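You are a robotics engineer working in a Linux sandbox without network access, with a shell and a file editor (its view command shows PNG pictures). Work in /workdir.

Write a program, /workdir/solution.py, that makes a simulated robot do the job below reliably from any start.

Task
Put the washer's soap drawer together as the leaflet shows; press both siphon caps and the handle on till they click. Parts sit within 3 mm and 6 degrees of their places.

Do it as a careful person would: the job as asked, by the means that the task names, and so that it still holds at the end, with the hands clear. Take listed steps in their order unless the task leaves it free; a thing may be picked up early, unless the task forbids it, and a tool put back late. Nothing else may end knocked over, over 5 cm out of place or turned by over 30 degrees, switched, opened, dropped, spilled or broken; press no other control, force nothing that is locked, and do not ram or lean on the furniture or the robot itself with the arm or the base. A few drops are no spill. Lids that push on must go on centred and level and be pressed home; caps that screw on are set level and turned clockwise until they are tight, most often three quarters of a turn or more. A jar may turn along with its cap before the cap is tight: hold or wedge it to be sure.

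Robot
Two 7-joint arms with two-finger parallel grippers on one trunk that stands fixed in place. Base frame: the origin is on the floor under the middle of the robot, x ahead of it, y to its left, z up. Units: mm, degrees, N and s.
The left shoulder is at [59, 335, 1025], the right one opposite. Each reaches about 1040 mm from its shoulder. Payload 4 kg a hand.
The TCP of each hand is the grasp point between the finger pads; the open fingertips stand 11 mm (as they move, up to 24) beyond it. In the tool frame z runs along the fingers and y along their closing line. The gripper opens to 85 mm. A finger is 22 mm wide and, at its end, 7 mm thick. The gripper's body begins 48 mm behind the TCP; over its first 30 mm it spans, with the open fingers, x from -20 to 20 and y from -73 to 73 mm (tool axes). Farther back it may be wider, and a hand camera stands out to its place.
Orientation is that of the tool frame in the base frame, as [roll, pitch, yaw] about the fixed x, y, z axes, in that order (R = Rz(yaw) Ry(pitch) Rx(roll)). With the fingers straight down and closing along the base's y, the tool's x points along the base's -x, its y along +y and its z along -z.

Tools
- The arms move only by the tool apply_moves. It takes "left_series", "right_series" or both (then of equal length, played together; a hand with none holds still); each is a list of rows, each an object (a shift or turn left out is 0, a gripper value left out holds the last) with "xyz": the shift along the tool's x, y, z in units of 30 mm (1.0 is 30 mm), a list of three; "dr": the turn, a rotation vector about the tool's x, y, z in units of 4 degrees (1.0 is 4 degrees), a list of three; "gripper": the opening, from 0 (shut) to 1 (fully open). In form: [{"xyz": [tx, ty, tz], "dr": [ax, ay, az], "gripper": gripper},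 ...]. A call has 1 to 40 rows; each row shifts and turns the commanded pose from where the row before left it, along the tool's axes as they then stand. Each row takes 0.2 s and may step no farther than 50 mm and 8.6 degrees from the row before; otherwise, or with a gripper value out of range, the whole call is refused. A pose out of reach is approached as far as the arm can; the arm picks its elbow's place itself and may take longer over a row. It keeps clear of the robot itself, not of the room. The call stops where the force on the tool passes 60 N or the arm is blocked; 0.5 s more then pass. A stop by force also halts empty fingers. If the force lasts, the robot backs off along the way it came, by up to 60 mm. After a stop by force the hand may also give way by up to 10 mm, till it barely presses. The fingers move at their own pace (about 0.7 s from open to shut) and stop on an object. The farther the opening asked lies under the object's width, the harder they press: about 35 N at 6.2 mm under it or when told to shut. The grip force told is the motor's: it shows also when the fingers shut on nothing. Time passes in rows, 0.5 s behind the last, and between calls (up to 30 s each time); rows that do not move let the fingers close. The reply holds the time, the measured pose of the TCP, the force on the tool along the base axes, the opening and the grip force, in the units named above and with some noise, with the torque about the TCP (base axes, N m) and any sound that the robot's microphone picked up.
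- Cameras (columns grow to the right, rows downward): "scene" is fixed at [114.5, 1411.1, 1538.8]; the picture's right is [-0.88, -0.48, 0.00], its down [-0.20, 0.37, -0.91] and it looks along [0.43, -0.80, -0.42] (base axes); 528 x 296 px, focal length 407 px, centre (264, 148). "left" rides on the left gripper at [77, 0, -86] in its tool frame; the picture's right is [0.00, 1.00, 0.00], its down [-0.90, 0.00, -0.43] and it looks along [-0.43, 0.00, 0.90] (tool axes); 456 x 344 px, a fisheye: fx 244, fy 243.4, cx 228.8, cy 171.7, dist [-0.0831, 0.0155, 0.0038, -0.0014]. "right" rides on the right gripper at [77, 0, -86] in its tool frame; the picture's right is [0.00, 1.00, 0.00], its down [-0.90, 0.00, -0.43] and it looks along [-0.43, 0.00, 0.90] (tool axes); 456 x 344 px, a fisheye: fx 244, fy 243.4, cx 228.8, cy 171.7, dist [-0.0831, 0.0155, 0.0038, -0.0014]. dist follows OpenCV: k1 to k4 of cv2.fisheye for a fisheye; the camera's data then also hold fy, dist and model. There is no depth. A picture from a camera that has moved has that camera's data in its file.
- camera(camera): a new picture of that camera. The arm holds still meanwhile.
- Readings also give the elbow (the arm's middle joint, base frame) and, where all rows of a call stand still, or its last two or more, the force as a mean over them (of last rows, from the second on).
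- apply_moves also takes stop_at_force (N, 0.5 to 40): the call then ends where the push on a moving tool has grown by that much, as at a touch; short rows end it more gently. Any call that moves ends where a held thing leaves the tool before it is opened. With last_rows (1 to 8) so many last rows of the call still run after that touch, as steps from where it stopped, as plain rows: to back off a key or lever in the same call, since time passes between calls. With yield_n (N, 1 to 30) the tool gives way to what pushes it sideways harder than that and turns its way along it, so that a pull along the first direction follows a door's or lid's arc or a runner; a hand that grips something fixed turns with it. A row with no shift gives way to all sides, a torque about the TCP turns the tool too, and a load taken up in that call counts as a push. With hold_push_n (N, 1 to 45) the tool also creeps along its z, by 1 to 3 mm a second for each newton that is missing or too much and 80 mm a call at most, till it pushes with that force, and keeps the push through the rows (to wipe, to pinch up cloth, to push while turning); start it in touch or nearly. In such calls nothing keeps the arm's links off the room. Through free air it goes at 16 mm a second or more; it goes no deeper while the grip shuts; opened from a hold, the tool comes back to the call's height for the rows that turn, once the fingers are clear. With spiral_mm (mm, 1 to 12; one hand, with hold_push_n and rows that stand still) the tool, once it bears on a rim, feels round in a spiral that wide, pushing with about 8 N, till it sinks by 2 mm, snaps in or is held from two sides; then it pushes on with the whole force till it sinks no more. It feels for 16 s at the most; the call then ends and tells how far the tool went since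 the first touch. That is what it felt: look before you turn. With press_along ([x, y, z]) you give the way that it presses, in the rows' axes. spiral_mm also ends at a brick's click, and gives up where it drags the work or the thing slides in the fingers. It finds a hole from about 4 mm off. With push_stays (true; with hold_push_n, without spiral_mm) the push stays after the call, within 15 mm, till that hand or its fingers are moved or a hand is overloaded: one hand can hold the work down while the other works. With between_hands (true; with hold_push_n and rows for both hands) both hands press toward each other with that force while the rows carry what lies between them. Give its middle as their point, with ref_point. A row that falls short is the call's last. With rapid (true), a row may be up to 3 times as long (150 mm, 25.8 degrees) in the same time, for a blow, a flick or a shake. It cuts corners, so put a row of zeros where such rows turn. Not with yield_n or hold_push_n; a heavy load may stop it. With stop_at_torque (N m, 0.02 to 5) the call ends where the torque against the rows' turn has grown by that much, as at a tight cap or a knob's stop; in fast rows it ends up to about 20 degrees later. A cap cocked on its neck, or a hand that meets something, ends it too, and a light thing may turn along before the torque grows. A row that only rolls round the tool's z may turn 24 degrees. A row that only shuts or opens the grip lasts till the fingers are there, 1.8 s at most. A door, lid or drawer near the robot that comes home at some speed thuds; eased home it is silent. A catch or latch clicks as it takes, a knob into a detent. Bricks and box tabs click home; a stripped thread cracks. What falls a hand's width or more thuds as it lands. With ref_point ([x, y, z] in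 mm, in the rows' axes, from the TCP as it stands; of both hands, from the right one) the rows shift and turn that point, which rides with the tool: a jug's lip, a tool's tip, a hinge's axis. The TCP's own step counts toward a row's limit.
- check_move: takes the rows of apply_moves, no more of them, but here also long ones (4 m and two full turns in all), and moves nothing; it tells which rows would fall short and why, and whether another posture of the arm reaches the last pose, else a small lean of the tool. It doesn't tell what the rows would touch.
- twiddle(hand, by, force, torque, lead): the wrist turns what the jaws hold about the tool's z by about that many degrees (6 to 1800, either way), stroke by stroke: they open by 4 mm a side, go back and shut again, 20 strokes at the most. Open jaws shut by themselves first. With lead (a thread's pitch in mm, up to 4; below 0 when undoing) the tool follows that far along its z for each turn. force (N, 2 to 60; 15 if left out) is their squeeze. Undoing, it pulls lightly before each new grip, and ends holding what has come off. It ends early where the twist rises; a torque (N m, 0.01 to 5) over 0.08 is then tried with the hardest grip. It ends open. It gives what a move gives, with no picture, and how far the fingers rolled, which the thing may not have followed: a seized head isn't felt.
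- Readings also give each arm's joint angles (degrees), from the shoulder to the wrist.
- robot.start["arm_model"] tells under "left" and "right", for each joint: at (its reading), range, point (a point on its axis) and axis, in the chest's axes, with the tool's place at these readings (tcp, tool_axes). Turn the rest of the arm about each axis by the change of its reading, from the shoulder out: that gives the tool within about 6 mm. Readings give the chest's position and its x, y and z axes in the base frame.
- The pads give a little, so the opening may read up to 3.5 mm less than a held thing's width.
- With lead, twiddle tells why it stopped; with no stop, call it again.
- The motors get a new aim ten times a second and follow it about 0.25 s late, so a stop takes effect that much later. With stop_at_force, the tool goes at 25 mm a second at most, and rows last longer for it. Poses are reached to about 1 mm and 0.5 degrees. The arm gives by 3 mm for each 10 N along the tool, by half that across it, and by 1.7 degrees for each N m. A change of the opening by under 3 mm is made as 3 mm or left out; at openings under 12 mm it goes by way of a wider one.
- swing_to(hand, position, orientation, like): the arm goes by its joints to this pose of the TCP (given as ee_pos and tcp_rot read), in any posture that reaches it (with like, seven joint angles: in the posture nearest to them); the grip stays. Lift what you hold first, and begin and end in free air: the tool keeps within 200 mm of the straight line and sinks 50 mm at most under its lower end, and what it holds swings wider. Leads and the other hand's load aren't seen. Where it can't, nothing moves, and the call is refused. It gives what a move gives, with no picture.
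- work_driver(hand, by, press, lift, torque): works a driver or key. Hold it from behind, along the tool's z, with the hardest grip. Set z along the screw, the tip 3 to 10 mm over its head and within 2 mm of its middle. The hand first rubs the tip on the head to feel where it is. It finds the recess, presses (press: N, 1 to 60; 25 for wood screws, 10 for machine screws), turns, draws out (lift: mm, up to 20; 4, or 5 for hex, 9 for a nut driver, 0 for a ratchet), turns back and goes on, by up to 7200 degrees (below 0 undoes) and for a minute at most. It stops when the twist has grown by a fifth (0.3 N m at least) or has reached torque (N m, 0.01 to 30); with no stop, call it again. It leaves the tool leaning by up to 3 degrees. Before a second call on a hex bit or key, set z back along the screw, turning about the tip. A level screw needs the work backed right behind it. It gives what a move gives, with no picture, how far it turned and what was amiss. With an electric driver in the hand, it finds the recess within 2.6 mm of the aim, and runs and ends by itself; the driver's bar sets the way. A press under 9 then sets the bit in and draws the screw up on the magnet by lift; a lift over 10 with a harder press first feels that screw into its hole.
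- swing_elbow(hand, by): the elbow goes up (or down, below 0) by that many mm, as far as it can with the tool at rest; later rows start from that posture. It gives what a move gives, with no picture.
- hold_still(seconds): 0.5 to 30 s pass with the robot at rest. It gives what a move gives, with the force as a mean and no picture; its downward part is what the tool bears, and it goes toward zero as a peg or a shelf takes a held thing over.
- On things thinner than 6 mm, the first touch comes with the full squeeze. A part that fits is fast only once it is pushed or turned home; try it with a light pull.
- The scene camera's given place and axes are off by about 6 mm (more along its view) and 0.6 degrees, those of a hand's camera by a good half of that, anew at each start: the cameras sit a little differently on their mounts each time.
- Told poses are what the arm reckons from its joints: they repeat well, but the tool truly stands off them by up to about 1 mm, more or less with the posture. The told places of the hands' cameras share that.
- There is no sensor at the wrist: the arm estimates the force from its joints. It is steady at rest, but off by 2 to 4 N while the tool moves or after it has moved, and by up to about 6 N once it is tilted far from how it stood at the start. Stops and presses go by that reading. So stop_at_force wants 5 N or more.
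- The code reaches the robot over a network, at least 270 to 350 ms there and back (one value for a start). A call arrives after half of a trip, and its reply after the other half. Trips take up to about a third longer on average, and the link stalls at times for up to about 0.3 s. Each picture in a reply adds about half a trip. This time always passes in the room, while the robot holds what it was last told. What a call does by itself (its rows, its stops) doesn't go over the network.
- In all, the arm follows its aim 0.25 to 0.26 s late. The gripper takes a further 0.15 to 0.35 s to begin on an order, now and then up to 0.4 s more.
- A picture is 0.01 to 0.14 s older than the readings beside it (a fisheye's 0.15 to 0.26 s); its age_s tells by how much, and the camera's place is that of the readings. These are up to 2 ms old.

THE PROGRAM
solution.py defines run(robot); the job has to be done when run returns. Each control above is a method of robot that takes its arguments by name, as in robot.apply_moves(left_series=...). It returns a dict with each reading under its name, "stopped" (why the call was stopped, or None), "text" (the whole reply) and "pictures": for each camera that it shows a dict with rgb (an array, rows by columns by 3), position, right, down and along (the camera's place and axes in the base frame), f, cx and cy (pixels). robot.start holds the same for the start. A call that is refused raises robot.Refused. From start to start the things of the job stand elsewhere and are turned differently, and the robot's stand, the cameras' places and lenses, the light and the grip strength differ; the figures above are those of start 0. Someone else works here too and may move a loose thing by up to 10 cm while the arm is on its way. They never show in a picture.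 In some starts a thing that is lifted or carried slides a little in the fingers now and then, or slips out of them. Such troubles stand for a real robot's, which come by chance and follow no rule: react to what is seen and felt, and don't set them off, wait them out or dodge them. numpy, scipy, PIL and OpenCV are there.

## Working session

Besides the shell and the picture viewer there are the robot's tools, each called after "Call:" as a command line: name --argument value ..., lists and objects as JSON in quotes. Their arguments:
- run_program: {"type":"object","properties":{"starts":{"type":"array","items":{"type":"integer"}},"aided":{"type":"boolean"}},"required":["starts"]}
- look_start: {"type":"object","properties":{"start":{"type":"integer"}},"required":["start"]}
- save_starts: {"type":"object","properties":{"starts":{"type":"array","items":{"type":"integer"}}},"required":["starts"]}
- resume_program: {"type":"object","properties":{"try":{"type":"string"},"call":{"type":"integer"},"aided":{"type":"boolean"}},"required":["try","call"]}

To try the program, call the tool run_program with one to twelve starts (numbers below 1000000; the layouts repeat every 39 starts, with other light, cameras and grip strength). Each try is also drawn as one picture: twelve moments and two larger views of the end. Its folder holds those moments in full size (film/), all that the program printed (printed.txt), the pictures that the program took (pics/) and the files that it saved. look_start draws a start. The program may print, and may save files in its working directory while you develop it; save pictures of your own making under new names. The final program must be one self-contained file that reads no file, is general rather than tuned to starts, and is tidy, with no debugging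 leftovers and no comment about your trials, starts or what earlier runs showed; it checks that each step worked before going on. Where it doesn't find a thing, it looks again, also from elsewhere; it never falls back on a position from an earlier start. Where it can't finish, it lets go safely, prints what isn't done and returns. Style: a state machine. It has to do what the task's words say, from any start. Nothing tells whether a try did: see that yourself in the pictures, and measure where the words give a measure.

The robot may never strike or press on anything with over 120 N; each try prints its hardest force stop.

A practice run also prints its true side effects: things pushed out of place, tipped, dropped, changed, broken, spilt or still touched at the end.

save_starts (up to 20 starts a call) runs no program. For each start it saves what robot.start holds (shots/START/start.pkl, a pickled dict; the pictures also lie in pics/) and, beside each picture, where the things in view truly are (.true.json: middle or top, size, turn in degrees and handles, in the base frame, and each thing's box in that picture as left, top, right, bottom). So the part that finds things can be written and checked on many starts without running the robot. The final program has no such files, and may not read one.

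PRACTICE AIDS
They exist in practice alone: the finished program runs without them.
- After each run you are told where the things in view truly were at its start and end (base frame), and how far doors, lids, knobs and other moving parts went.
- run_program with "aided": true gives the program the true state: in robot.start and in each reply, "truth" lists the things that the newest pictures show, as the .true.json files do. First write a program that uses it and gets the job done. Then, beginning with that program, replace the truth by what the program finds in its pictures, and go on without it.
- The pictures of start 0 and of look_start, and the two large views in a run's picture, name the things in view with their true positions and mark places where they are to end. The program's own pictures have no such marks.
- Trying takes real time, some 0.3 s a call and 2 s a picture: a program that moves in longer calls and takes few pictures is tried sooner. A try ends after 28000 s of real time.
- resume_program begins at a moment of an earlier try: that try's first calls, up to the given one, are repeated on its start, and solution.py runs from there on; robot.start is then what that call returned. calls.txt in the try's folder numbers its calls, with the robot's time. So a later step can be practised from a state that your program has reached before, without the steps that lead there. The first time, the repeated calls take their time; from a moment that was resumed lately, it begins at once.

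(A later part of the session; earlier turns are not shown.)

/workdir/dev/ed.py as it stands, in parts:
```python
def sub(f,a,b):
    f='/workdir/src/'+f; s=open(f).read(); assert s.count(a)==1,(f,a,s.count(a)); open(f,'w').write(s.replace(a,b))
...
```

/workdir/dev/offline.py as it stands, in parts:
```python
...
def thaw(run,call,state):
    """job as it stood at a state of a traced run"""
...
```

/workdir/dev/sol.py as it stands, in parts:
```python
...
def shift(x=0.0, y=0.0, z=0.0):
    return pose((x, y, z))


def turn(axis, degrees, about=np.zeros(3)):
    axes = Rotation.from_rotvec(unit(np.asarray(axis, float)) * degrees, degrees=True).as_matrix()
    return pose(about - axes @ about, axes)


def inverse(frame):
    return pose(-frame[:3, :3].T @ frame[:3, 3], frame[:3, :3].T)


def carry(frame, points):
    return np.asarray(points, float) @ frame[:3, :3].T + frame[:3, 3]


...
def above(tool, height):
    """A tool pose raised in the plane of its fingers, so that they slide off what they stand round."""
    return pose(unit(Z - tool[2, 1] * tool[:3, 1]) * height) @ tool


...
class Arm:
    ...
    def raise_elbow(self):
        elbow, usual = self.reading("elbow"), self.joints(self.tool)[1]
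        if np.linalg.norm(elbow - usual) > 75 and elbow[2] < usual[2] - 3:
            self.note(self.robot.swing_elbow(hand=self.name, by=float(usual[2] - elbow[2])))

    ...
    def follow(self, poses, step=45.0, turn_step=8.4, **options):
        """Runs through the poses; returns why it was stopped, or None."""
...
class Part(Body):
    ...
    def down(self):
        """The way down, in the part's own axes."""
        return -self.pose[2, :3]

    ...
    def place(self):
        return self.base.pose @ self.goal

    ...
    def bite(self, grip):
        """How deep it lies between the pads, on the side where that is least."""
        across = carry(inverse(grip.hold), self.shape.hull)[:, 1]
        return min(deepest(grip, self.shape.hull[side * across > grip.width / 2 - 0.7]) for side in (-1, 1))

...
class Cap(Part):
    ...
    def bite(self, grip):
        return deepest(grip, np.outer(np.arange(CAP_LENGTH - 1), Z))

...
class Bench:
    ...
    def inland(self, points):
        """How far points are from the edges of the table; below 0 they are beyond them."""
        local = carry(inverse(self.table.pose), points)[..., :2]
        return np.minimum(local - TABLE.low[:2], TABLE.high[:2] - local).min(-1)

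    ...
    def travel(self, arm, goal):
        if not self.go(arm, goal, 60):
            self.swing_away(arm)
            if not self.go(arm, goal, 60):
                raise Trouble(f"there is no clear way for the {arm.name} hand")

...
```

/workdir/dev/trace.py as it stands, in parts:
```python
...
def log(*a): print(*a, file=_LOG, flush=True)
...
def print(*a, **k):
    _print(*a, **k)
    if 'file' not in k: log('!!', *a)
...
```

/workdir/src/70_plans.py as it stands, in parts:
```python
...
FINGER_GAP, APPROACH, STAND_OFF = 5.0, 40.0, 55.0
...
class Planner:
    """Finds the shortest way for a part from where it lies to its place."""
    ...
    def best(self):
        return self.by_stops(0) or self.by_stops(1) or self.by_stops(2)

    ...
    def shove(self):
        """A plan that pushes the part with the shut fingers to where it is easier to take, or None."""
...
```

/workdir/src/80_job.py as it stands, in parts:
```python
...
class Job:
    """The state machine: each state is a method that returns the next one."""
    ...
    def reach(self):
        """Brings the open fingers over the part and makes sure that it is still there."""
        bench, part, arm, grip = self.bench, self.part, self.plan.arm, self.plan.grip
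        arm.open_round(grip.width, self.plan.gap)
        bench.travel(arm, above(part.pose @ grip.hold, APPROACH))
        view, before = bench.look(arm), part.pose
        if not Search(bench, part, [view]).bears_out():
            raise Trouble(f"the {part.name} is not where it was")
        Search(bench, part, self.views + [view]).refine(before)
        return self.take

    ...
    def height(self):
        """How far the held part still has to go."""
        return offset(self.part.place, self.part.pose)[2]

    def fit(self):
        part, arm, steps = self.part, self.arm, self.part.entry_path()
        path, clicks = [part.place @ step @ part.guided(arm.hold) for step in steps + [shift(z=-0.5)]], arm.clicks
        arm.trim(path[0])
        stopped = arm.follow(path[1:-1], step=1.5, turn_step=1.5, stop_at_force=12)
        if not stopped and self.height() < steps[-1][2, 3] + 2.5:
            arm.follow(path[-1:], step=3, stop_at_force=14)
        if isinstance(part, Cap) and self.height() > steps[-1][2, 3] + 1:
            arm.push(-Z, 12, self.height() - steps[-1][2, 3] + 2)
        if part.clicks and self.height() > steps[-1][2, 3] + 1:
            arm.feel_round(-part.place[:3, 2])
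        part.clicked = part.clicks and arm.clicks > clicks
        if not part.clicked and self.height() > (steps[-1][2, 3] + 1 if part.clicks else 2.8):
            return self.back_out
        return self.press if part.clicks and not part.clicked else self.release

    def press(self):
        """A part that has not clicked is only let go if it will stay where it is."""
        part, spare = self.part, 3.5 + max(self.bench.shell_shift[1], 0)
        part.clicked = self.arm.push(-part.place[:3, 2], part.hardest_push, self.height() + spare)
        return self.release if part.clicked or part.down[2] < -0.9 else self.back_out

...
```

```bash
cd /workdir; sed -n 300,540p src/60_bench.py
```

```text
    def find_leaflet(self, views):
        """The leaflet stands somewhere along the back of the board, and about square to it."""
        def shown(sheet):
            return support(views, sheet, [self.shell])[0]

        def likeliest(places):
            return heapq.nlargest(4, [Body(SHEET_WITH_FRAME, place) for place in places], key=shown)

        sheets = likeliest(self.board.pose @ shift(x, y) @ LEAFLET_STANDS for x in (0, 5) for y in range(-140, 120, 4))
        sheets = likeliest(turn(Z, yaw, sheet.pose[:3, 3]) @ shift(x, y) @ sheet.pose for sheet in sheets[:2]
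                           for x, y, yaw in itertools.product((-8, -4, 0, 4), (-9, -4, 0, 4, 9), (-2, 0, 2)))
        for sheet in sheets:
            fit_edges(views, {sheet: play((4, 4, 0.01), (0.01, 0.01, 1.5))}, [], [self.shell], reaches=(4, 3, 3, 2, 1.5, 1.5))
        self.leaflet.pose = max(sheets, key=shown).pose

    def ground(self, *but):
        return Ground(self.board.pose, self.things(self.table, *but))

    def put_shell(self, place, was, *but):
        """Gives the shell a new place; the parts that are in it go along."""
        for part in self.parts:
            if (part.fitted or part.clicked) and part.pose is not None and part not in but:
                part.pose = place @ inverse(was) @ part.pose
        self.shell.pose = place

    def fit_shell(self, views, start, slack=play((1, 1.5, 0.5), (0.05, 0.05, 0.3)), free=()):
        """Measures the shell, with the free bodies, from a start; tells how well the pictures bear it out."""
        free = {self.shell: slack, **dict(free)}
        self.put_shell(start, self.shell.pose, *free)
        fit_edges(views, free, [], self.things(*free), reaches=(5, 4, 3, 2, 1.5, 1.5))
        self.put_shell(self.shell.pose, start, *free)
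        return support(views, self.shell, self.things(self.shell))[0]

    @property
    def shell_shift(self):
        """How the shell stands off its place in the fixture, which is open toward the front."""
        return offset(self.board.pose @ SHELL_STANDS, self.shell.pose)

    def slide_shell(self, views, axis, farthest, doubt):
        """Slides the shell along one of its axes to where its edges and its parts' are borne out best,
        if that is better by the share 'doubt' than where it stands."""
        way, slides = self.shell.pose[:3, axis], np.arange(-farthest, farthest, 0.5)
        shares = sum(support_along(views, bodies, self.things(), way, slides)
                     for bodies in ([self.shell], [part for part in self.parts if part.fitted]))
        best = np.argmax((shares + 0.1) * (1 + doubt * (np.abs(slides) <= 1)))
        self.put_shell(pose(slides[best] * way) @ self.shell.pose, self.shell.pose)

    def follow_shell(self, views):
        """Measures the shell again; it may have slid in its fixture, or together with the board."""
        before = self.shell.pose
        for view in views:
            view.drift = np.zeros(6)
        self.slide_shell(views, 0, 10, 0.25)
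        self.slide_shell(views, 1, 22, 0.12)
        found = [(self.fit_shell(views, self.shell.pose), self.shell.pose)]
        if found[0][0] < 0.7:
            found.append((self.fit_shell(views, self.shell.pose, play((3, 3, 0.3), (0.05, 0.05, 1))) - 0.06, self.shell.pose))
        self.fit_shell(views, best_of(found)[1])
        if apart(before, self.shell.pose)[0] > 3:
            x, y, _, _, _, yaw = self.shell_shift
            boards = [self.board.pose @ SHELL_STANDS @ nudge((x, along, 0, 0, 0, yaw)) @ inverse(SHELL_STANDS)
                      for along in (min(y, 0), y)]
            self.board.pose = self.racks.pose = max(
                boards, key=lambda board: support(views, Body(RACKS, board), self.things(self.racks, self.board))[0])

    def borne_out(self, part, views):
        """How well the edges in the pictures bear out a part's pose (1 at best)."""
        share, count = support(views, part, self.things(part))
        return share * min(count / 40, 1)

    def gauge(self, part, views, slack):
        """Measures a part and what it goes on in the same pictures; tells how well they bear the part out."""
        free = {part: slack} if part.base is self.shell else {part: slack, part.base: play(0.7, 0.5)}
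        self.fit_shell(views, self.shell.pose, free=free)
        return self.borne_out(part, views)

    def shows_in_place(self, part, views):
        """Whether the pictures show a part in its place; it can be no deeper than that, whatever is measured."""
        self.follow_shell(views)
        part.pose = part.place
        share = self.gauge(part, views, play(2, 3))
        part.pose = pose(np.clip(-offset(part.place, part.pose)[2], 0, 4) * part.place[:3, 2]) @ part.pose
        return share > 0.5 and part.in_place()

    def gauge_load(self, arm, views):
        """Measures how a part sits in the fingers, in which it may have slid and swung."""
        part, others, found = arm.load, self.things(arm.load), []
        slack = play((3, 0.7, 3), (1.5, 5, 1.5), arm.tool[:3, :3])
        for x, z, swing in sorted(itertools.product((0, -5, 5), (0, 5, -5, 10), (0, -8, 8, -16, 16)), key=np.linalg.norm):
            part.pose = arm.tool @ nudge((x, 0, z, 0, swing, 0)) @ inverse(arm.hold)
            fit_edges(views, {part: slack}, [], others, reaches=(5, 4, 3, 2, 1.5, 1.5))
            slid = apart(part.pose, arm.tool @ inverse(arm.hold))[1]
            found.append((self.borne_out(part, views) - 0.006 * slid, part.pose))
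            if found[-1][0] > 0.72:
                break
        part.pose = best_of(found)[1]
        if self.gauge(part, views, slack) < 0.5:
            raise Trouble(f"the {part.name} is not plain to see in the fingers")
        arm.hold = inverse(part.pose) @ arm.tool


class Search:
    """Looks for one part in some pictures."""

    def __init__(self, bench, part, views):
        self.bench, self.part, self.ground = bench, part, bench.ground(part)
        self.evidence = [view.evidence(part.colour, bench.table, bench.things(part)) for view in views]

    def watching(self, point):
        """The evidence of the pictures that were taken near a point and face it."""
        return [seen for seen in self.evidence if np.linalg.norm(seen.view.eye - point) < 450
                and seen.view.sees(point[None], [])[0]]

    def patches(self):
        """The middles of the biggest patches of the part's colour on which the pictures agree."""
        grid = np.moveaxis(np.mgrid[TABLE.low[0]:TABLE.high[0]:4, TABLE.low[1]:TABLE.high[1]:4, :1], 0, -1)[:, :, 0]
        spots, size, plans = [carry(self.bench.board.pose, grid + height * Z) for height in (2, 14, 35, 60)], self.part.shape.size, []
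        for level, points in enumerate(spots):
            votes = np.array([vote(seen, points) for seen in self.evidence])
            pro, contra = np.maximum(votes, 0).sum(0), np.maximum(-votes, 0).sum(0)
            plans.append(cv2.GaussianBlur(np.maximum(pro - 0.7 * contra, 0.15 * pro), (0, 0), size / 20) * (1 - level / 10))
        plans, spots = np.array(plans), np.array(spots)
        for _ in range(4):
            spot = spots[np.unravel_index(plans.argmax(), plans.shape)]
            if plans.max() > 0.03:
                yield spot
            plans[np.linalg.norm((spots - spot)[..., :2], axis=-1) < size / 2] = 0

    def merit(self, evidence, poses):
        """How well poses cover the part's colour, and rest low on what is under them."""
        shape = self.part.shape
        right, wrong = coverage(evidence, shape, poses)
        height = (poses @ np.r_[shape.middle, 1])[:, 2] - self.bench.board.pose[2, 3]
        return right - wrong - 0.002 * height - 0.02 * np.minimum(np.abs(self.ground.misfit(shape, poses)), 15)

    def resting(self, spot, merit):
        """The best poses near a spot in which the part lies flat."""
        shape, settle = self.part.shape, partial(self.ground.settle, self.part.shape)
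        steps = [(*heading(azimuth) * shape.size / 6 * far, 0, 0, yaw) for yaw in range(0, 360, 15)
                 for far, azimuth in [(0, 0)] + [(1, azimuth) for azimuth in range(0, 360, 60)]]
        for rest in self.part.rests:
            poses = settle(pose(spot) @ nudge(steps) @ rest @ pose(-shape.middle))
            first = poses[merit(poses).argmax()]
            for best in (first, turn(Z, 180, carry(first, shape.middle)) @ first):
                for spreads in ((shape.size / 9, shape.size / 9, 0, 0, 0, 14), (2, 2, 0, 5, 5, 3)):
                    best = climb(merit, best, spreads, shape.middle, settle=settle)
                yield best

    def leaning(self, spot, merit):
        """The best poses near a spot in which the part lies anyhow."""
        shape, random = self.part.shape, np.random.default_rng(2)
        steps = np.hstack([random.normal(size=(2000, 3)) * shape.size / 12,
                           Rotation.random(2000, random_state=2).as_rotvec(degrees=True)])
        poses = self.ground.settle(shape, pose(spot) @ nudge(steps) @ pose(-shape.middle))
        spreads = np.repeat([shape.size / 12, 14], 3)
        poses = np.array([climb(merit, start, spreads, shape.middle, 5) for start in poses[np.argsort(-merit(poses))[:8]]])
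        best = poses[merit(poses).argmax()]
        for axis, degrees in [(X, 0), (X, 180), (Y, 90), (Y, 180), (Y, 270), (Z, 180)]:
            yield climb(merit, best @ turn(axis, degrees, shape.middle), spreads / 2, shape.middle, 9)

    def guesses(self, way):
        """The six likeliest rough poses of the part, of which a patch gives three at the most."""
        found = []
        for spot in [spot for spot in self.patches() if len(self.watching(spot)) > 1]:
            merit = partial(self.merit, self.watching(spot))
            found += heapq.nlargest(3, ((merit(place[None])[0], place) for place in way(spot, merit)), key=lambda guess: guess[0])
        return [place for value, place in heapq.nlargest(6, found, key=lambda guess: guess[0]) if value > 0.03]

    def refine(self, start):
        """Fits the part from a rough pose, and tells how well the pictures bear that out (1 at best).
        A tilt of a few degrees is only believed if the part does not fit without it."""
        part = self.part
        part.pose = start
        evidence = self.watching(part.middle)
        if not evidence or self.bench.inland(part.middle) < 0:
            return 0.0
        views, others = [seen.view for seen in evidence], self.bench.things(part)
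        fit_edges(views, {part: play(3, 5)}, [], others, reaches=(5, 4, 3, 2))
        found = [self.at_rest(evidence, part.levelled())]
        if 0.2 < found[0][0] < 0.7:
            part.pose = start
            fit_edges(views, {part: play(3, 5)}, [], others, reaches=(7, 6, 5, 4, 3, 2))
            found.append(self.at_rest(evidence, part.pose))
        merit, part.pose = best_of(found)
        return merit

    def at_rest(self, evidence, start):
        """The merit and the pose of the part when it is set on what is under it and fitted closely."""
        part, views = self.part, [seen.view for seen in evidence]
        misfit = self.ground.misfit(part.shape, start[None])[0]
        part.pose = shift(z=misfit * (abs(misfit) < 6)) @ start
        fit_edges(views, {part: play((2, 2, 0.25), (1, 1, 3))}, [], self.bench.things(part), reaches=(3, 2, 1.5, 1.5))
        right, wrong = (share[0] for share in coverage(evidence, part.shape, part.pose[None]))
        agreement = np.clip((right - wrong + 0.01) / (right + wrong + 0.04) / 0.5, 0, 1)
        return self.bench.borne_out(part, views) * agreement * (1 if abs(misfit) < 6 else 0.75), part.pose

    def explained(self, start):
        """How many more edge points than by chance the part accounts for, and its pose, when it is fitted from a start."""
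        self.refine(start)
        share, count = support([seen.view for seen in self.watching(self.part.middle)], self.part, self.bench.things(self.part))
        return count * (share - 0.3), self.part.pose

    def bears_out(self):
        """Whether nothing in the pictures speaks against the part's being where it is thought to be."""
        part, views = self.part, [seen.view for seen in self.evidence]
        twin = Body(part.shape, part.pose)
        others = self.bench.things(part)
        fit_edges(views, {twin: play(1.5, 1.5)}, [], others, reaches=(4, 3, 2))
        share, count = support(views, twin, others)
        right, wrong = coverage(self.evidence, part.shape, twin.pose[None])
        return (share > 0.4 or count < 25) and wrong[0] < right[0] + 0.05

    def confirm(self):
        """Whether the part lies about as it was thought to; it is then measured."""
        before = self.part.pose
        if self.refine(before) > 0.62 and apart(before, self.part.pose)[0] < 12:
            return True
        self.part.pose = before
        return False

    def spot(self):
        """Looks for the part; its pose is None if it is not in the pictures.  Where it was and where
        it came are tried first, and less proof will do there."""
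        part, found = self.part, [(0.0, None)]
        for start in (part.pose, None if part.rack is None else self.bench.board.pose @ part.rack):
            if start is not None and best_of(found)[0] < 0.7:
                found.append((self.refine(start), part.pose))
        expected = best_of(found)
        for way in (self.resting, self.leaning):
            if best_of(found)[0] < 0.7:
                found += [(self.refine(start), part.pose) for start in self.guesses(way)]
        merit, place = best_of(found)
        part.pose = place if merit > 0.48 else expected[1] if expected[0] > 0.33 else None
        if part.pose is not None and part.pose is not expected[1] and part.lookalikes:
            part.pose = best_of([self.explained(place @ flip) for flip in (np.eye(4), *part.lookalikes)])[1]
        return part.pose is not None
```

```bash
cd /workdir; cat src/70_plans.py; cat dev/build.py dev/trace.py
```

```text
# ------------------------------------------------------------------ choosing a grip

Plan = namedtuple("Plan", "arm grip gap place final onward", defaults=[None])
FINGER_GAP, APPROACH, STAND_OFF = 5.0, 40.0, 55.0
PUSHING_GAP, PUSHING_LEANS = 4.0, [(X, 0)] + list(itertools.product((X, Y), (-15, 15, -30, 30)))
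ANY_WAY_UP = nudge(np.hstack([np.zeros((4000, 3)), Rotation.random(4000, random_state=3).as_rotvec(degrees=True)]))


def open_hand(grip, gap):
    return hand_shape(round(min(grip.width + 2 * gap, FULL_OPENING)))


def finger_room(bench, part, place, grip, gap):
    """The room that the hand has round a part that stands at a place; 0 if it touches the ground."""
    hull, tool = open_hand(grip, gap).hull, place @ grip.hold
    points = carry(tool, hull)
    if abs(tool[2, 1]) > 0.85 or clearance(points, [bench.board, bench.table], 1.0) < 0.8:
        return 0.0
    points = np.vstack([points] + [carry(above(tool, height), hull[::2]) for height in (APPROACH / 2, APPROACH)])
    return clearance(points, bench.obstacles(part, bench.board, bench.table), 8.0)


def ease(arm, tools, stations=(np.eye(4), shift(z=60)), steepest=62):
    """What it costs to work at these tool poses; it is infinite where the arm cannot."""
    slack = np.min([arm.slack(station @ tools) for station in stations], axis=0)
    tilt = np.degrees(np.arccos(np.clip(-tools[..., 2, 2], -1, 1)))
    cost = 0.6 * np.maximum(22 - slack, 0) + (tilt / 15) ** 2 + 0.02 * arm.trespass(tools)
    return np.where((slack > 0) & (tilt < steepest), cost, np.inf)


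class Planner:
    """Finds the shortest way for a part from where it lies to its place."""

    def __init__(self, bench, part, spare_room=0.0):
        self.bench, self.part = bench, part
        self.least_room = max(1.2 + spare_room - 0.3 * bench.unrest, 0.3)

    def loose_grips(self):
        """The loose grips that get enough of a bite on the part.  The less that is, the more they cost,
        and most of all for a round part near an edge of the table, over which it could roll."""
        part, peril = self.part, np.clip((80 - self.bench.inland(self.part.middle)) / 40, 0, 1)
        enough, rate = (6, 4 + 25 * peril) if part.shape.round else (4, 3)
        bites = [(grip, part.bite(grip)) for grip in part.loose_grips()]
        return [grip._replace(cost=grip.cost + rate * max(enough - bite, 0)) for grip, bite in bites if bite > 1.6]

    def room_here(self, grip):
        """The room that the hand has for a grip on the part, and the gap to leave on either side."""
        if grip.width and clearance(carry(grip.hold, open_hand(grip, FINGER_GAP / 2).hull), [Body(self.part.shape, np.eye(4))], 1) < 0.5:
            return 0.0, 0.0
        room = finger_room(self.bench, self.part, self.part.pose, grip, FINGER_GAP)
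        if room > FINGER_GAP / 2:
            return room, FINGER_GAP
        return min(finger_room(self.bench, self.part, self.part.pose, grip, FINGER_GAP / 2), FINGER_GAP / 2), FINGER_GAP / 2

    def costs_here(self, arm, grips):
        whims = self.bench.random.uniform(0, 5 * self.bench.unrest, len(grips))
        return ease(arm, self.part.pose @ np.array([grip.hold for grip in grips])) + [grip.cost for grip in grips] + whims

    def pairings(self, grips, places, extras, final):
        """Plans that take the part to one of the places in one grip, the cheapest first."""
        room_here = lru_cache(None)(lambda g: self.room_here(grips[g]))
        room_there = lru_cache(None)(
            lambda p, g: finger_room(self.bench, self.part, places[p], grips[g], 0 if final else FINGER_GAP))

        def cramped(arm, p, g):
            if room_here(g)[0] > self.least_room and room_there(p, g) > (0.5 if final else 1.2):
                return 4 * (16 - room_here(g)[0] - room_there(p, g))
            return None

        choices, stations = [], self.part.stations() if final else (np.eye(4), shift(z=60))
        for arm in self.bench.arms:
            costs = self.costs_here(arm, grips)
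            for g in np.flatnonzero(np.isfinite(costs)):
                totals = costs[g] + extras + ease(arm, places @ grips[g].hold, stations)
                choices += [(totals[p], arm, p, g) for p in np.flatnonzero(np.isfinite(totals))]
        for arm, p, g in cheapest_first(choices, cramped, 1000):
            yield Plan(arm, grips[g], room_here(g)[1], places[p], final)

    def direct(self):
        places = self.part.place @ np.array(self.part.twins)
        return next(self.pairings(self.part.grips(), places, np.zeros(len(places)), True), None)

    def free_spots(self):
        """The best patches in each half of the board to put the part on, and what they cost: they
        are empty, near at hand and, for a part that can roll, well away from the table's edges."""
        bench, part = self.bench, self.part
        points = bench.patch(0, 0, 8, BOARD.high[0] - 40, BOARD.high[1] - 40, 25)
        bodies = bench.things(part, bench.board, bench.table) + [Body(PANEL, bench.shell.pose @ shift(0, 155))]
        room = np.min([body.shape.distance(carry(inverse(body.pose), points)) for body in bodies], axis=0)
        costs = np.where(room > 22, 0.4 * np.maximum(60 - room, 0) - 0.02 * room, np.inf)
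        if part.shape.round:
            costs += 0.6 * np.maximum(95 - bench.inland(points), 0) + 0.02 * np.linalg.norm(points - part.middle, axis=1)
        for side in (-1, 1) * 4:
            half = np.where(side * (points[:, 1] - bench.board.pose[1, 3]) > 0, costs, np.inf)
            best = half.argmin()
            if np.isfinite(half[best]):
                yield points[best], half[best]
            costs[np.linalg.norm(points - points[best], axis=1) < 45] = np.inf

    def shifts(self):
        """Plans that put the part down on a free patch of the board."""
        bench, part, choices = self.bench, self.part, []
        others = bench.things(part, bench.board, bench.table)
        for (spot, price), yaw, (rest, cost) in itertools.product(self.free_spots(), range(0, 360, 30), part.set_downs()):
            place = pose(spot) @ turn(Z, yaw) @ rest @ pose(-part.shape.middle)
            place[2, 3] += bench.board.pose[2, 3] - carry(place, part.shape.hull)[:, 2].min()
            if clearance(carry(place, part.shape.hull), others) > 10:
                choices.append((place, cost + price))
        return self.pairings(self.loose_grips(), *map(np.array, zip(*choices)), False) if choices else iter(())

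    def by_stops(self, stops):
        """The first move of a way with so many stops on the board.  The later moves need room
        to spare, since the part will not lie exactly where it is put."""
        part, start, tried = self.part, self.part.pose, set()
        if not stops:
            return self.direct() or (self.hand_over() if part.passes else None)
        ahead = Planner(self.bench, part, 1.2)
        for plan in self.shifts():
            if plan.place.tobytes() not in tried and max(apart(start, plan.place)) > 10:
                tried.add(plan.place.tobytes())
                part.pose = plan.place
                onward = part.topples() or any(ahead.by_stops(fewer) for fewer in range(stops))
                part.pose = start
                if onward:
                    return plan
                if len(tried) > 4 * stops ** 3:
                    break
        return None

    def meeting(self, giver, first, taker, second):
        """Where in the air both hands can hold the part with these grips, or None."""
        bench, part, giving = self.bench, self.part, Body(open_hand(first, FINGER_GAP), first.hold)
        taking = open_hand(second, FINGER_GAP).hull
        if any(clearance(carry(second.hold @ shift(z=-back), taking), [giving], 31) < room
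               for back, room in ((0, 5), (20, 5), (STAND_OFF, 20))):
            return None
        choices = []
        for (spot, price), height in itertools.product(itertools.islice(self.free_spots(), 4), (90, 140)):
            places = pose(spot + height * Z) @ ANY_WAY_UP @ pose(-part.shape.middle)
            tools = [places @ first.hold, places @ second.hold]
            spread = giver.side * (giver.joints(tools[0])[0] - taker.joints(tools[1])[0])[:, 1]
            costs = (ease(giver, tools[0], steepest=95) + ease(taker, tools[1], steepest=95)
                     + 0.25 * price + 0.1 * (height - spread) + np.where(spread > 220, 0, np.inf))
            choices += [(costs[k], places[k]) for k in np.argsort(costs)[:12] if np.isfinite(costs[k])]
        points = np.vstack([part.shape.hull, carry(first.hold, giving.shape.hull), carry(second.hold, taking)])[::3]
        clear = (place for _, place in sorted(choices, key=lambda choice: choice[0])
                 if clearance(carry(place, points), bench.obstacles(part), 30) > 25)
        return next(clear, None)

    def hand_over(self):
        """A plan that picks the part up anyhow and passes it to the other hand."""
        bench, part, grips = self.bench, self.part, self.loose_grips()
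        endings = sorted(((ease(arm, part.place @ twin @ grip.hold, part.stations()) + grip.cost,
                           Plan(arm, grip, FINGER_GAP, part.place @ twin, True))
                          for arm, twin, grip in itertools.product(bench.arms, part.twins, part.grips())),
                         key=lambda ending: ending[0])
        endings = [plan for cost, plan in endings[:60]
                   if np.isfinite(cost) and finger_room(bench, part, plan.place, plan.grip, 0) > 1.2]
        choices = [(cost, arm, grip) for arm in bench.arms
                   for cost, grip in zip(self.costs_here(arm, grips), grips) if np.isfinite(cost)]

        def cramped(arm, grip):
            room = self.room_here(grip)[0]
            return 3 * (8 - room) if room > self.least_room else None

        for giver, grip in cheapest_first(choices, cramped, 24):
            for ending in [plan for plan in endings if plan.arm is not giver][:16]:
                place = self.meeting(giver, grip, ending.arm, ending.grip)
                if place is not None:
                    return Plan(giver, grip, self.room_here(grip)[1], place, False, ending)
        return None

    def best(self):
        return self.by_stops(0) or self.by_stops(1) or self.by_stops(2)

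    def openness(self, places):
        """How far the part's middle would be from other things and from the edges of the board and the table.
        A round part may roll off sideways instead, and must stay well inside the table's edges either way."""
        bench, part, middles = self.bench, self.part, (places @ np.r_[self.part.shape.middle, 1])[:, :3]
        rooms = [body.shape.distance(carry(inverse(body.pose), middles)) + (body is bench.racks) * 45
                 for body in bench.things(part, bench.board, bench.table)]
        inside = (BOARD.high[:2] - np.abs(carry(inverse(bench.board.pose), middles)[:, :2])).min(1)
        rooms += [np.maximum(1.5 * inside, -inside) + (10 if part.shape.round else 35), bench.inland(middles) - 30]
        if part.shape.round:
            across = unit(np.cross(Z, part.pose[:3, 2]))
            rolled = part.middle + np.outer((middles - part.middle) @ across, 1.3 * across)
            rooms += [bench.inland(middles) - 45, bench.inland(rolled) - 20]
        return np.minimum(np.min(rooms, axis=0), 95)

    def pushers(self, way, length, ground, aside):
        """Poses of the shut fingers just behind the part, and a little aside, from which they can push it along the ground."""
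        part, hull, across = self.part, hand_shape(0).hull, np.cross(Z, way)
        points, middle = carry(part.pose, part.shape.hull), part.middle + aside * across
        points = points[np.abs((points - middle) @ across) < 9]
        track = np.arange(-20, length, 3)[:, None] + ((points - middle) @ way).min()
        level = ground.level(middle + track * way + np.array([-11, 0, 11])[:, None, None] * across) + 1.2
        points = points[points[:, 2] > level + 1.5]
        for (axis, lean), yaw in itertools.product(PUSHING_LEANS if len(points) else (), range(0, 360, 90)):
            tool = frame_of(middle, -Z, across) @ turn(axis, lean) @ turn(Z, yaw)
            tool[2, 3] += level - carry(tool, hull)[:, 2].min()
            fingers = carry(tool, hull)
            fingers = fingers[fingers[:, 2] < points[:, 2].max() + 2]
            tool[:3, 3] += way * ((points @ way).min() - (fingers @ way).max() - PUSHING_GAP) + across * (
                (middle - fingers.mean(0)) @ across)
            yield Grip(inverse(part.pose) @ tool, 0, 0.3 * abs(lean) + 2 * abs(aside))

    def push_to(self, place, ground):
        """A plan that pushes the part straight to a place, or None."""
        bench, part, way = self.bench, self.part, (place - self.part.pose)[:3, 3]
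        grips = [grip for aside in (0, -6, 6) for grip in self.pushers(unit(way), np.linalg.norm(way), ground, aside)]
        choices = [(cost, arm, grip) for arm in (bench.arms if grips else ())
                   for cost, grip in zip(self.costs_here(arm, grips), grips) if np.isfinite(cost)]

        def cramped(arm, grip):
            start = part.pose @ grip.hold
            way_in = np.vstack([carry(above(start, height), hand_shape(0).hull) for height in (0, 12, 25, APPROACH)])
            room = min(finger_room(bench, part, part.pose, grip, 0), clearance(way_in, [part]))
            for step in blend(part.pose, place, 15):
                room = min(room, finger_room(bench, part, step, grip, 0)) if room > self.least_room else room
            return 5 * (PUSHING_GAP - room) if room > self.least_room and arm.slack([place @ grip.hold])[0] > 0 else None

        return next((Plan(arm, grip, 0, place, False) for arm, grip in cheapest_first(choices, cramped, 30)), None)

    def shove(self):
        """A plan that pushes the part with the shut fingers to where it is easier to take, or None."""
        bench, part, grips, ends = self.bench, self.part, self.loose_grips(), []
        ground, lengths = bench.ground(part), np.arange(5, 120, 5)
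        for way in map(heading, range(0, 360, 15)):
            places = np.array([pose(way * length) @ part.pose for length in lengths])
            free = np.flatnonzero(np.cumprod(ground.lifts(part.shape, places)[0] < 1.5) * (lengths >= 20))
            costs = 0.15 * lengths - self.openness(places)
            ends += [(costs[k], places[k]) for k in np.union1d(free[::3], free[-1:])]

        def awkward(place):
            tools = place @ np.array([grip.hold for grip in grips])
            costs = np.min([ease(arm, tools) for arm in bench.arms], axis=0) + [grip.cost for grip in grips]
            handiest = (grips[g] for g in np.argsort(costs)[:40] if np.isfinite(costs[g]))
            roomy = (grip for grip in handiest if finger_room(bench, part, place, grip, FINGER_GAP / 2) > 1.5)
            return 50 - 10 * len(list(itertools.islice(roomy, 5)))

        return next(filter(None, (self.push_to(place, ground) for place, in cheapest_first(ends, awkward, 200))), None)

    def prod(self):
        """A plan to push the part home with the shut fingers."""
        return next(self.pairings(self.part.prods(), self.part.pose[None], np.zeros(1), False), None)


import glob,sys
def source(): return ''.join(open(f).read() for f in sorted(glob.glob('/workdir/src/*.py')))
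if __name__=='__main__':
    s=source().rstrip()+'\n'
    open('/workdir/dev/sol.py','w').write(s)
    for f in sys.argv[1:]: s+='\n\n'+open(f).read()
    open('/workdir/solution.py','w').write(s)


# ---- debug tracing (development only)
import pickle, time, os, sys
np.set_printoptions(suppress=True, linewidth=200, precision=2)
_LOG = open('log.txt', 'w'); _REC = []; _JOB = [None]
def log(*a): print(*a, file=_LOG, flush=True)
def _r(x, n=1): return np.round(np.asarray(x, float), n).tolist()
def _wrap(cls, name, after=None, before=None):
    f = getattr(cls, name)
    def g(self, *a, **k):
        c = before(self, *a, **k) if before else None
        r = f(self, *a, **k)
        if after: after(self, r, c, *a, **k)
        return r
    g.__name__ = name; setattr(cls, name, g)
def _snapshot(b):
    return dict(shell=b.shell.pose, leaflet=b.leaflet.pose, board=b.board.pose, parts=[(p.pose, p.fitted) for p in b.parts], mounts=[a.mount for a in b.arms], white=[a.white for a in b.arms],
                loads=[(b.parts.index(a.load), a.hold) if a.load else None for a in b.arms])
import io, base64
_STATES = []; _CALLS = [0]
def _objects(job):
    b = job.bench
    return [job, b, *b.arms, b.board, b.table, b.racks, b.shell, b.leaflet, b.surrounds, *b.parts]
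def _freeze(job):
    objs = _objects(job)
    class P(pickle.Pickler):
        def persistent_id(self, o):
            for i, x in enumerate(objs):
                if o is x: return ('obj', i)
            if isinstance(o, tuple) and hasattr(o, '_fields'): return ('nt', type(o).__name__, tuple(o))
            if isinstance(o, View): return ('none',)
    f = io.BytesIO()
    P(f).dump([{k: v for k, v in vars(o).items() if k not in ('robot', 'readings', 'shape', 'views', 'goal', 'rack', 'base', 'name', 'colour', 'parts', 'arms')} for o in objs])
    return f.getvalue()
def _thaw(job, data):
    objs = _objects(job)
    class U(pickle.Unpickler):
        def persistent_load(self, t):
            return objs[t[1]] if t[0] == 'obj' else globals()[t[1]](*t[2]) if t[0] == 'nt' else None
    for o, d in zip(objs, U(io.BytesIO(data)).load()): vars(o).update(d)
class _Counted:
    def __init__(self, robot): self._r = robot
    def __getattr__(self, k):
        f = getattr(self._r, k)
        if k in ('start', 'Refused'): return f
        def g(*a, **kw):
            _CALLS[0] += 1
            return f(*a, **kw)
        return g
def _state(name):
    def before(job, *a, **k):
        _JOB[0] = job
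        _STATES.append((_CALLS[0], name, _freeze(job)))
        log(f"== {name} [{job.part.name if job.part else ''}] t={job.bench.readings['time_s']:.0f} cpu={time.process_time():.0f} views={len(_REC)} call={_CALLS[0]}")
    return before
for _n, _f in list(vars(Job).items()):
    if callable(_f) and _n not in ('__init__', 'run', 'height', 'close_on', 'carry_on', 'come_behind') and not _n.startswith('_'): _wrap(Job, _n, before=_state(_n))
def _view(b, v, c, reply, arm):
    v.index = len(_REC)
    _REC.append(dict(pic=reply['pictures'][arm.name], arm=arm.name, readings={k: x for k, x in reply.items() if k not in ('pictures', 'arm_model')}, snap=_snapshot(b)))
_wrap(Bench, 'view', _view)
def _truth(b, p):
    T = [t for t in b.readings.get('truth') or [] if p.name in t['name']]
    return _r(min([p.middle - t['centre'] for t in T], key=np.linalg.norm)) if T and p.pose is not None else ''
def _rel(b, p): return _r(carry(inverse(b.board.pose), p.middle)) if p.pose is not None else None
_MER = []
_wrap(Search, 'refine', lambda b, r, c, *a: _MER.append(round(float(r), 2)))
def _spot(s, r, c):
    b, p, views = s.bench, s.part, [e.view for e in s.evidence]
    log('  spot', p.name, r, _rel(b, p), _r(p.down, 2) if r else '', _MER[-8:], _truth(b, p), [v.index for v in views][:4]); _MER.clear()
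_wrap(Search, 'spot', _spot, lambda *a: _MER.clear()); _wrap(Search, 'confirm', _spot, lambda *a: _MER.clear())
def _gauge(b, r, c, p, views, slack):
    log('  gauge', p.name, round(float(r), 2), 'moved', _r(offset(c[0], p.pose)), 'to place', _r(offset(p.place, p.pose)), 'shell', _r(offset(c[1], b.shell.pose)), _truth(b, p), [v.index for v in views])
_wrap(Bench, 'gauge', _gauge, lambda b, p, v, s: (next((a.tool @ inverse(a.hold) for a in b.arms if a.load is p), p.pose), b.shell.pose))
_wrap(Cap, 'bore', lambda p, r, c, v, o: log('  bore', v.index, round(float(r), 2)))
def _plan(job, r, c):
    pl = job.plan; t = job.part.pose @ pl.grip.hold; u = pl.place @ pl.grip.hold
    log('  plan', pl.arm.name, 'final' if pl.final else 'pass' if pl.onward else 'shift', 'w', pl.grip.width, 'tilts', _r([angle(t[:3, 2], -Z), angle(u[:3, 2], -Z)], 0), 'slack', _r(pl.arm.slack([t, u]), 0),
        'room', _r([finger_room(job.bench, job.part, job.part.pose, pl.grip, pl.gap), finger_room(job.bench, job.part, pl.place, pl.grip, 0)]), 'to', _r(carry(inverse(job.bench.board.pose), pl.place[:3, 3]), 0))
_wrap(Job, 'choose_grip', _plan)
_wrap(Job, 'reach', lambda job, r, c: (log('  reach', _MER, _r(offset(c, job.part.pose)), _truth(job.bench, job.part)), _MER.clear()), lambda job: (_MER.clear(), job.part.pose)[1])
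_NC = [0]
def _call(arm, r, c, rows, **o):
    t = arm.readings['text']; _NC[0] += 1
    extra = ' | '.join(l for l in t.split('\n') if l and not any(l.startswith(k) for k in ('time_s', 'left_', 'right_', 'chest', 'left joints', 'right joints', 'head pan')))
    if o or r or extra or (len(rows) <= 3 and (arm.load or rows[0].get('gripper') == 0)):
        h = _r(offset(arm.load.place, arm.load.pose)) if arm.load and apart(arm.load.place, arm.load.pose)[0] < 80 else ''
        log('   call', arm.name[0], len(rows), o or '', 'F', _r(arm.reading('force'), 0), 'open', arm.opening, float(arm.reading('grasp_force')), h, r or extra[:200])
_wrap(Arm, 'call', _call)
def _follow(arm, r, c, poses, *a, **k):
    d = apart(arm.tool, poses[-1])
    if (d[0] > 4 or d[1] > 2) and sys._getframe(2).f_code.co_name not in ('press', 'push'):
        log('   short', arm.name, _r(d), 'goal', _r(poses[-1][:3, 3], 0), _r(poses[-1][:3, 2], 2), 'model', _r([x for i, x in enumerate(arm.posture(poses[-1])) if i != 4], 0), 'q', _r(arm.reading('joint angles'), 0), 'elbow', _r(arm.reading('elbow'), 0))
_wrap(Arm, 'follow', _follow)
_print = print
def print(*a, **k):
    _print(*a, **k)
    if 'file' not in k: log('!!', *a)
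_run = run
def run(robot):
    robot = _Counted(robot)
    try:
        if 'RESUME' in globals():
            _CALLS[0] = RESUME[0]; job = Job(robot); _thaw(job, base64.b64decode(RESUME[2])); job.bench.unrest = job.moves = 0
            globals().get('TWEAK', lambda job: None)(job)
            job.find_board = getattr(job, RESUME[1]); job.run()
        else: _run(robot)
    except Exception:
        import traceback; log(traceback.format_exc()); raise
    finally: pickle.dump(_REC, open('views.pkl', 'wb')); pickle.dump(_STATES, open('states.pkl', 'wb'))
def _bears(s, r, c):
    p, views = s.part, [e.view for e in s.evidence]
    if len(views) > 1: log('  bears', p.name, r, _r(support(views, p, s.bench.things(p)), 2), _r(np.ravel(coverage(s.evidence, p.shape, p.pose[None])), 2))
_wrap(Search, 'bears_out', _bears)
```

```bash
cd /workdir; ls runs | tail -50; cat dev/lg; ls runs/063_start349; grep -n "does not go in" -B14 runs/063_start349/log.txt | cut -c1-220 | head -80; grep -n "NEAR_SLOTS\|FAR_SLOTS\|ROW\b\|RIM\b\|FLOOR\b" src/20_shapes.py | head -30
```

```text
055_start116
055_start147
055_start186
055_start52
055_start68
055_start70
055_start71
055_start72
055_start73
055_start74
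055_start75
056_start390
056_start391
056_start392
056_start393
056_start394
056_start395
056_start396
056_start397
056_start398
056_start399
056_start400
056_start401
061_start392
061_start397
061_start398
062_start1002
062_start1003
062_start1005
062_start1007
062_start1009
062_start1016
062_start1021
062_start1023
062_start1033
062_start1036
062_start1048
062_start1052
063_start313
063_start314
063_start315
063_start320
063_start321
063_start327
063_start331
063_start335
063_start342
063_start345
063_start349
063_start351
#!/bin/bash
# lg RUN_START [pattern to start from] [width] : compact log
f=$(ls -d /workdir/runs/*$1)/log.txt
sed -n "/${2:-== find}/,\$p" $f | sed 's/head pan, tilt: \[[^]]*\]\( | \)\?//; s/\.0\([],]\)/\1/g; s/the force on the tool changed by as much as was asked.*/FORCE/; s/{.stop_at_force.: \([0-9]*\)}/s\1/' | grep -v "^== \(choose_part\|size_up\|done\|let_go\|recover\|choose_grip\|take\|set_down\|release\)" | grep -v "^   call . [0-9]* s\(10\|20\|7\) F.*[0-9]  *$" | grep -v "^   call . [0-9]*  F.*[0-9]  *$" | cut -c1-${3:-200}
calls.txt
film
film.png
log.txt
pics
printed.txt
solution.py
states.pkl
views.pkl
330-   call r 7 {'stop_at_force': 13} F [-0.0, -2.0, -2.0] open 62.7 35.0  
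331-== pass_on [gel flap] t=1215 cpu=274 views=84 call=475
332-  gauge gel flap 0.88 moved [0.1, 1.2, 0.9, -0.1, -0.4, -0.2] to place [-102.4, 212.9, 69.1, -38.6, -5.8, 9.3] shell [1.3, -1.9, 0.5, 0.0, -0.0, -0.1] [-0.6, 0.4, 1.0] [84, 85]
333-   call l 8 {'stop_at_force': 10} F [-1.0, -1.0, 1.0] open 14.1 0.1  
334-   call l 3  F [-2.0, -0.0, -0.0] open 4.2 31.4  
335-== aim [gel flap] t=1245 cpu=274 views=86 call=490
336-  gauge gel flap 0.9 moved [0.2, 0.4, -0.1, 0.6, -0.1, -0.7] to place [-3.3, -0.4, 69.3, 0.1, 7.8, -1.3] shell [0.0, 0.1, 0.1, 0.0, 0.0, -0.0] [-0.1, 0.2, 0.6] [86, 87]
337-== fit [gel flap] t=1263 cpu=278 views=88 call=498
338-   call l 3  F [0.0, -1.0, -1.0] open 4.2 31.0 [-3.7, -0.9, 64.0, 0.1, 7.8, -0.3] 
339-   call l 3  F [1.0, 1.0, -2.0] open 4.2 30.7 [-2.1, -0.3, 63.0, -0.2, 8.2, -0.2] 
340-   call l 23 {'stop_at_force': 12} F [-0.0, 1.0, -2.0] open 4.2 31.0 [0.0, -0.7, 43.8, 0.1, 0.4, -0.2] 
341-   call l 17 {'stop_at_force': 14} F [0.0, 2.0, -2.0] open 4.2 31.0 [0.7, -0.6, 43.4, 0.1, 0.3, -0.2] stopped in row 5 (left hand): the force on the tool changed by as much as was asked; the commanded pose now lies o
342-   short left [43.9, 0.4] goal [567.0, 69.0, 829.0] [-0.0, -0.01, -1.0] model [582.0, 10.0, 57.0, -35.0] q [32.0, 44.0, 11.0, 74.0, -9.0, 63.0, -21.0] elbow [311.0, 177.0, 1326.0]
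343-== back_out [gel flap] t=1276 cpu=278 views=88 call=502
344:!! back_out: the gel flap does not go in
345-== recover [gel flap] t=1279 cpu=278 views=88 call=503
346-== aim [gel flap] t=1279 cpu=278 views=88 call=503
347-  gauge gel flap 0.86 moved [-0.6, 0.4, 0.3, 0.2, 0.8, -0.4] to place [-3.3, 1.0, 70.1, -0.4, 8.4, 0.1] shell [-0.0, 0.1, 0.0, 0.1, 0.0, -0.0] [-0.1, 0.8, 1.1] [88, 89]
348-== fit [gel flap] t=1295 cpu=281 views=90 call=511
349-   call l 3  F [1.0, 1.0, 0.0] open 4.2 31.1 [-2.6, 0.8, 63.3, -0.2, 7.9, 0.1] 
350-   call l 3  F [0.0, 2.0, -1.0] open 4.2 30.8 [-1.8, -0.4, 63.1, -0.2, 8.0, 0.1] 
351-   call l 23 {'stop_at_force': 12} F [1.0, -1.0, 0.0] open 4.2 31.2 [0.2, -1.1, 44.6, 0.2, 0.0, 0.2] 
352-   call l 17 {'stop_at_force': 14} F [0.0, 3.0, -1.0] open 4.2 30.5 [0.6, -0.7, 43.9, 0.2, -0.1, 0.2] stopped in row 5 (left hand): the force on the tool changed by as much as was asked; the commanded pose now lies o
353-   short left [44.4, 0.2] goal [567.0, 69.0, 829.0] [0.01, -0.01, -1.0] model [580.0, 10.0, 56.0, -36.0] q [33.0, 43.0, 11.0, 75.0, -9.0, 62.0, -22.0] elbow [307.0, 177.0, 1330.0]
354-== back_out [gel flap] t=1309 cpu=281 views=90 call=515
355:!! back_out: the gel flap does not go in
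188:NEAR_SLOTS, FAR_SLOTS, ROW = (20, -50), (40, -85), 34
189:POSTS = ((-ROW, 50), (-ROW, -15))
190:FLOOR, RIM, POST_TOP = 4.0, 56.0, 30.0
210:    mirrored([(66, 70, -120, 120, 0, RIM)], 0) + mirrored([(-70, 70, 116, 120, 0, RIM)], 1)
211:    + [(-70, 70, -120, 120, 0, FLOOR), (-35, 35, 120, 124.5, 0, 54), (-45, 45, 124.5, 128, 0, 54),
213:    + [box for y in NEAR_SLOTS for box in cheeks(-63, y, 6, 2.5, 5.5, (FLOOR, 48))]
214:    + [box for y in FAR_SLOTS for box in cheeks(63, y, 6, 2.5, 5.5, (FLOOR, 48))]
215:    + [box for y in (-113, 113) for box in cheeks(0, y, 6, 2.5, 5.5, (FLOOR, 48), along=1)],
216:    rods=[(x, y, FLOOR, POST_TOP, 4.2) for x, y in POSTS])
221:    + [box for x in NEAR_SLOTS for box in cheeks(x, 5, 6, 2.5, 5.5, (2, 45), along=1)]
222:    + [box for x in FAR_SLOTS for box in cheeks(x, -5, 6, 2.5, 5.5, (2, 45), along=1)])
```

```bash
cd /workdir/dev; cat > /tmp/e.py <<'EOF'
import sys; sys.path.insert(0,'/workdir/dev')
from ed import *
sub('80_job.py', """        bench.travel(arm, above(part.pose @ grip.hold, APPROACH))
        view, before""", """        bench.travel(arm, above(part.pose @ grip.hold, APPROACH))
        arm.raise_elbow()
        view, before""")
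sub('80_job.py', """        if isinstance(part, Cap) and self.height() > steps[-1][2, 3] + 1:
""", """        if isinstance(part, Divider) and abs(self.height() - steps[-1][2, 3]) < 2.5:
            return self.feel_for_slot
        if isinstance(part, Cap) and self.height() > steps[-1][2, 3] + 1:
""")
sub('80_job.py', """    def press(self):
""", """    def feel_for_slot(self):
        \"\"\"A divider that has come down on top of the ribs is tried a little to either side.\"\"\"
        part, arm, top = self.part, self.arm, self.height()
        for aside in (0.9, -0.9, 1.8, -1.8):
            over, home = (part.place @ shift(0, aside, height) @ arm.hold for height in (top + 2.5, -0.5))
            arm.follow([shift(z=2.5) @ arm.tool, over], step=2)
            arm.follow([home], step=3, stop_at_force=12)
            if self.height() < top - 3:
                break
        return self.back_out if self.height() > 2.8 else self.release

    def press(self):
""")
EOF
python3 /tmp/e.py; cat x_skew.py x_caps.py x_stop.py; cat > x_rib.py <<'EOF'
_aim0 = Job.aim
_RIB = [0]
def _aim_off(job):
    r = _aim0(job)
    if isinstance(job.part, Divider) and not job.fumbles:
        _RIB[0] += 1
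        e = [1.3, -1.3, 1.8, -1.8, 1.0][_RIB[0] % 5]
        job.arm.hold = shift(y=e) @ job.arm.hold
        job.part.pose = job.arm.tool @ inverse(job.arm.hold)
        log('  rib error', e)
    return r
_aim_off.__name__ = 'aim'
Job.aim = _aim_off
EOF
cat t_shove2.py
```

```text
# ---- practice only: take a lying cap askew again and again
_SK=[75,-60,45,-30,15,-75,60,-45,30,-15]; _loose=Cap.loose_grips; _K=[None,0]
def _askew(cap):
    G=_loose(cap)
    if _K[0] is None: return G
    c=carry(turn(Y,_K[0]),Z)
    return [g for g in G if g.cost>=35 and abs(g.hold[:3,1]@c)>0.999 and g.width>25]
Cap.loose_grips=_askew
Cap.set_downs=lambda cap: [(turn(X,-90),0.0)]
def choose_grip(job):
    _K[1]+=1; job.moves=0
    if not _SK or _K[1]>15: return job.finish
    for k in _SK+[None]:
        _K[0]=k; job.plan=next(Planner(job.bench,job.part).shifts(),None); job.fumbles=0
        if job.plan: break
    if not job.plan: return job.finish
    if k: _SK.remove(k)
    log('SKEW',k,'w',round(job.plan.grip.width,1),'tilt',round(angle((job.part.pose@job.plan.grip.hold)[:3,2],-Z)),'to',_r(carry(inverse(job.bench.board.pose)@job.plan.place,CAP.middle)))
    return job.reach
Job.choose_grip=choose_grip


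# ---- practice only: stop after the caps
_choose = Job.choose_part
def choose_part(job):
    return job.finish if not isinstance(job.due, Cap) else _choose(job)
Job.choose_part = choose_part
_done = Job.done
def done(self):
    _done(self); return self.finish
Job.done = done
from offline import *
def run_(run,call):
    job=thaw(run,call,'choose_grip'); b,p=job.bench,job.part; b.unrest=0
    P=Planner(b,p); f=P.push_to; n=[0]
    def g(place,ground):
        r=f(place,ground); n[0]+=1
        way=(place-p.pose)[:3,3]
        if n[0]<40 or r: print(n[0],'az',round(np.degrees(np.arctan2(way[1],way[0]))),'len',round(np.linalg.norm(way)),'open',P.openness(place[None]).round(),r and (r.arm.name,(p.pose@r.grip.hold)[:3,2].round(2)))
        return r
    P.push_to=g; t=time.time(); P.shove(); print(time.time()-t)
if __name__=='__main__': run_(sys.argv[1],int(sys.argv[2]))
```

```bash
cd /workdir/dev; export OMP_NUM_THREADS=1 OPENBLAS_NUM_THREADS=1; python3 build.py trace.py x_rib.py; cat > /tmp/t.py <<'EOF'
import sys; sys.path.insert(0,'/workdir/dev')
from offline import *
job=thaw('063_start342',48,'choose_grip'); b,p=job.bench,job.part; b.unrest=0
print(carry(inverse(b.board.pose),p.middle).round(), p.down.round(2), b.inland(p.middle))
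pl=Planner(b,p).shove(); p.pose=pl.place
print(carry(inverse(b.board.pose),p.middle).round(), b.inland(p.middle))
for dx,dy,yaw in [(0,0,0),(5,5,15),(-5,5,-15),(5,-5,30),(-10,0,-30)]:
    p.pose=turn(Z,yaw,carry(pl.place,p.shape.middle))@shift(dx,dy)@pl.place
    q=Planner(b,p).best()
    print(dx,dy,yaw, q and (q.arm.name,q.final,q.grip.width,round(q.grip.cost,1),p.bite(q.grip).round(1),carry(inverse(b.board.pose),q.place[:3,3]).round()))
EOF
python3 /tmp/t.py
```

```text
[ 171. -226.    1.] [-0.  1. -0.] 158.57585325105765
[ 227. -259.    1.] 126.06917623113549
0 0 0 ('right', False, 38.0, np.float64(29.0), np.float64(2.9), array([-26., 266.,  11.]))
5 5 15 None
-5 5 -15 ('right', False, 38.0, np.float64(29.0), np.float64(2.9), array([-26., 266.,  11.]))
5 -5 30 ('right', False, np.float64(42.42640687120174), np.float64(38.0), np.float64(6.2), array([-49.,  84.,  11.]))
-10 0 -30 ('right', False, 22.0, np.float64(18.3), np.float64(4.3), array([ -49., -234.,   11.]))
```

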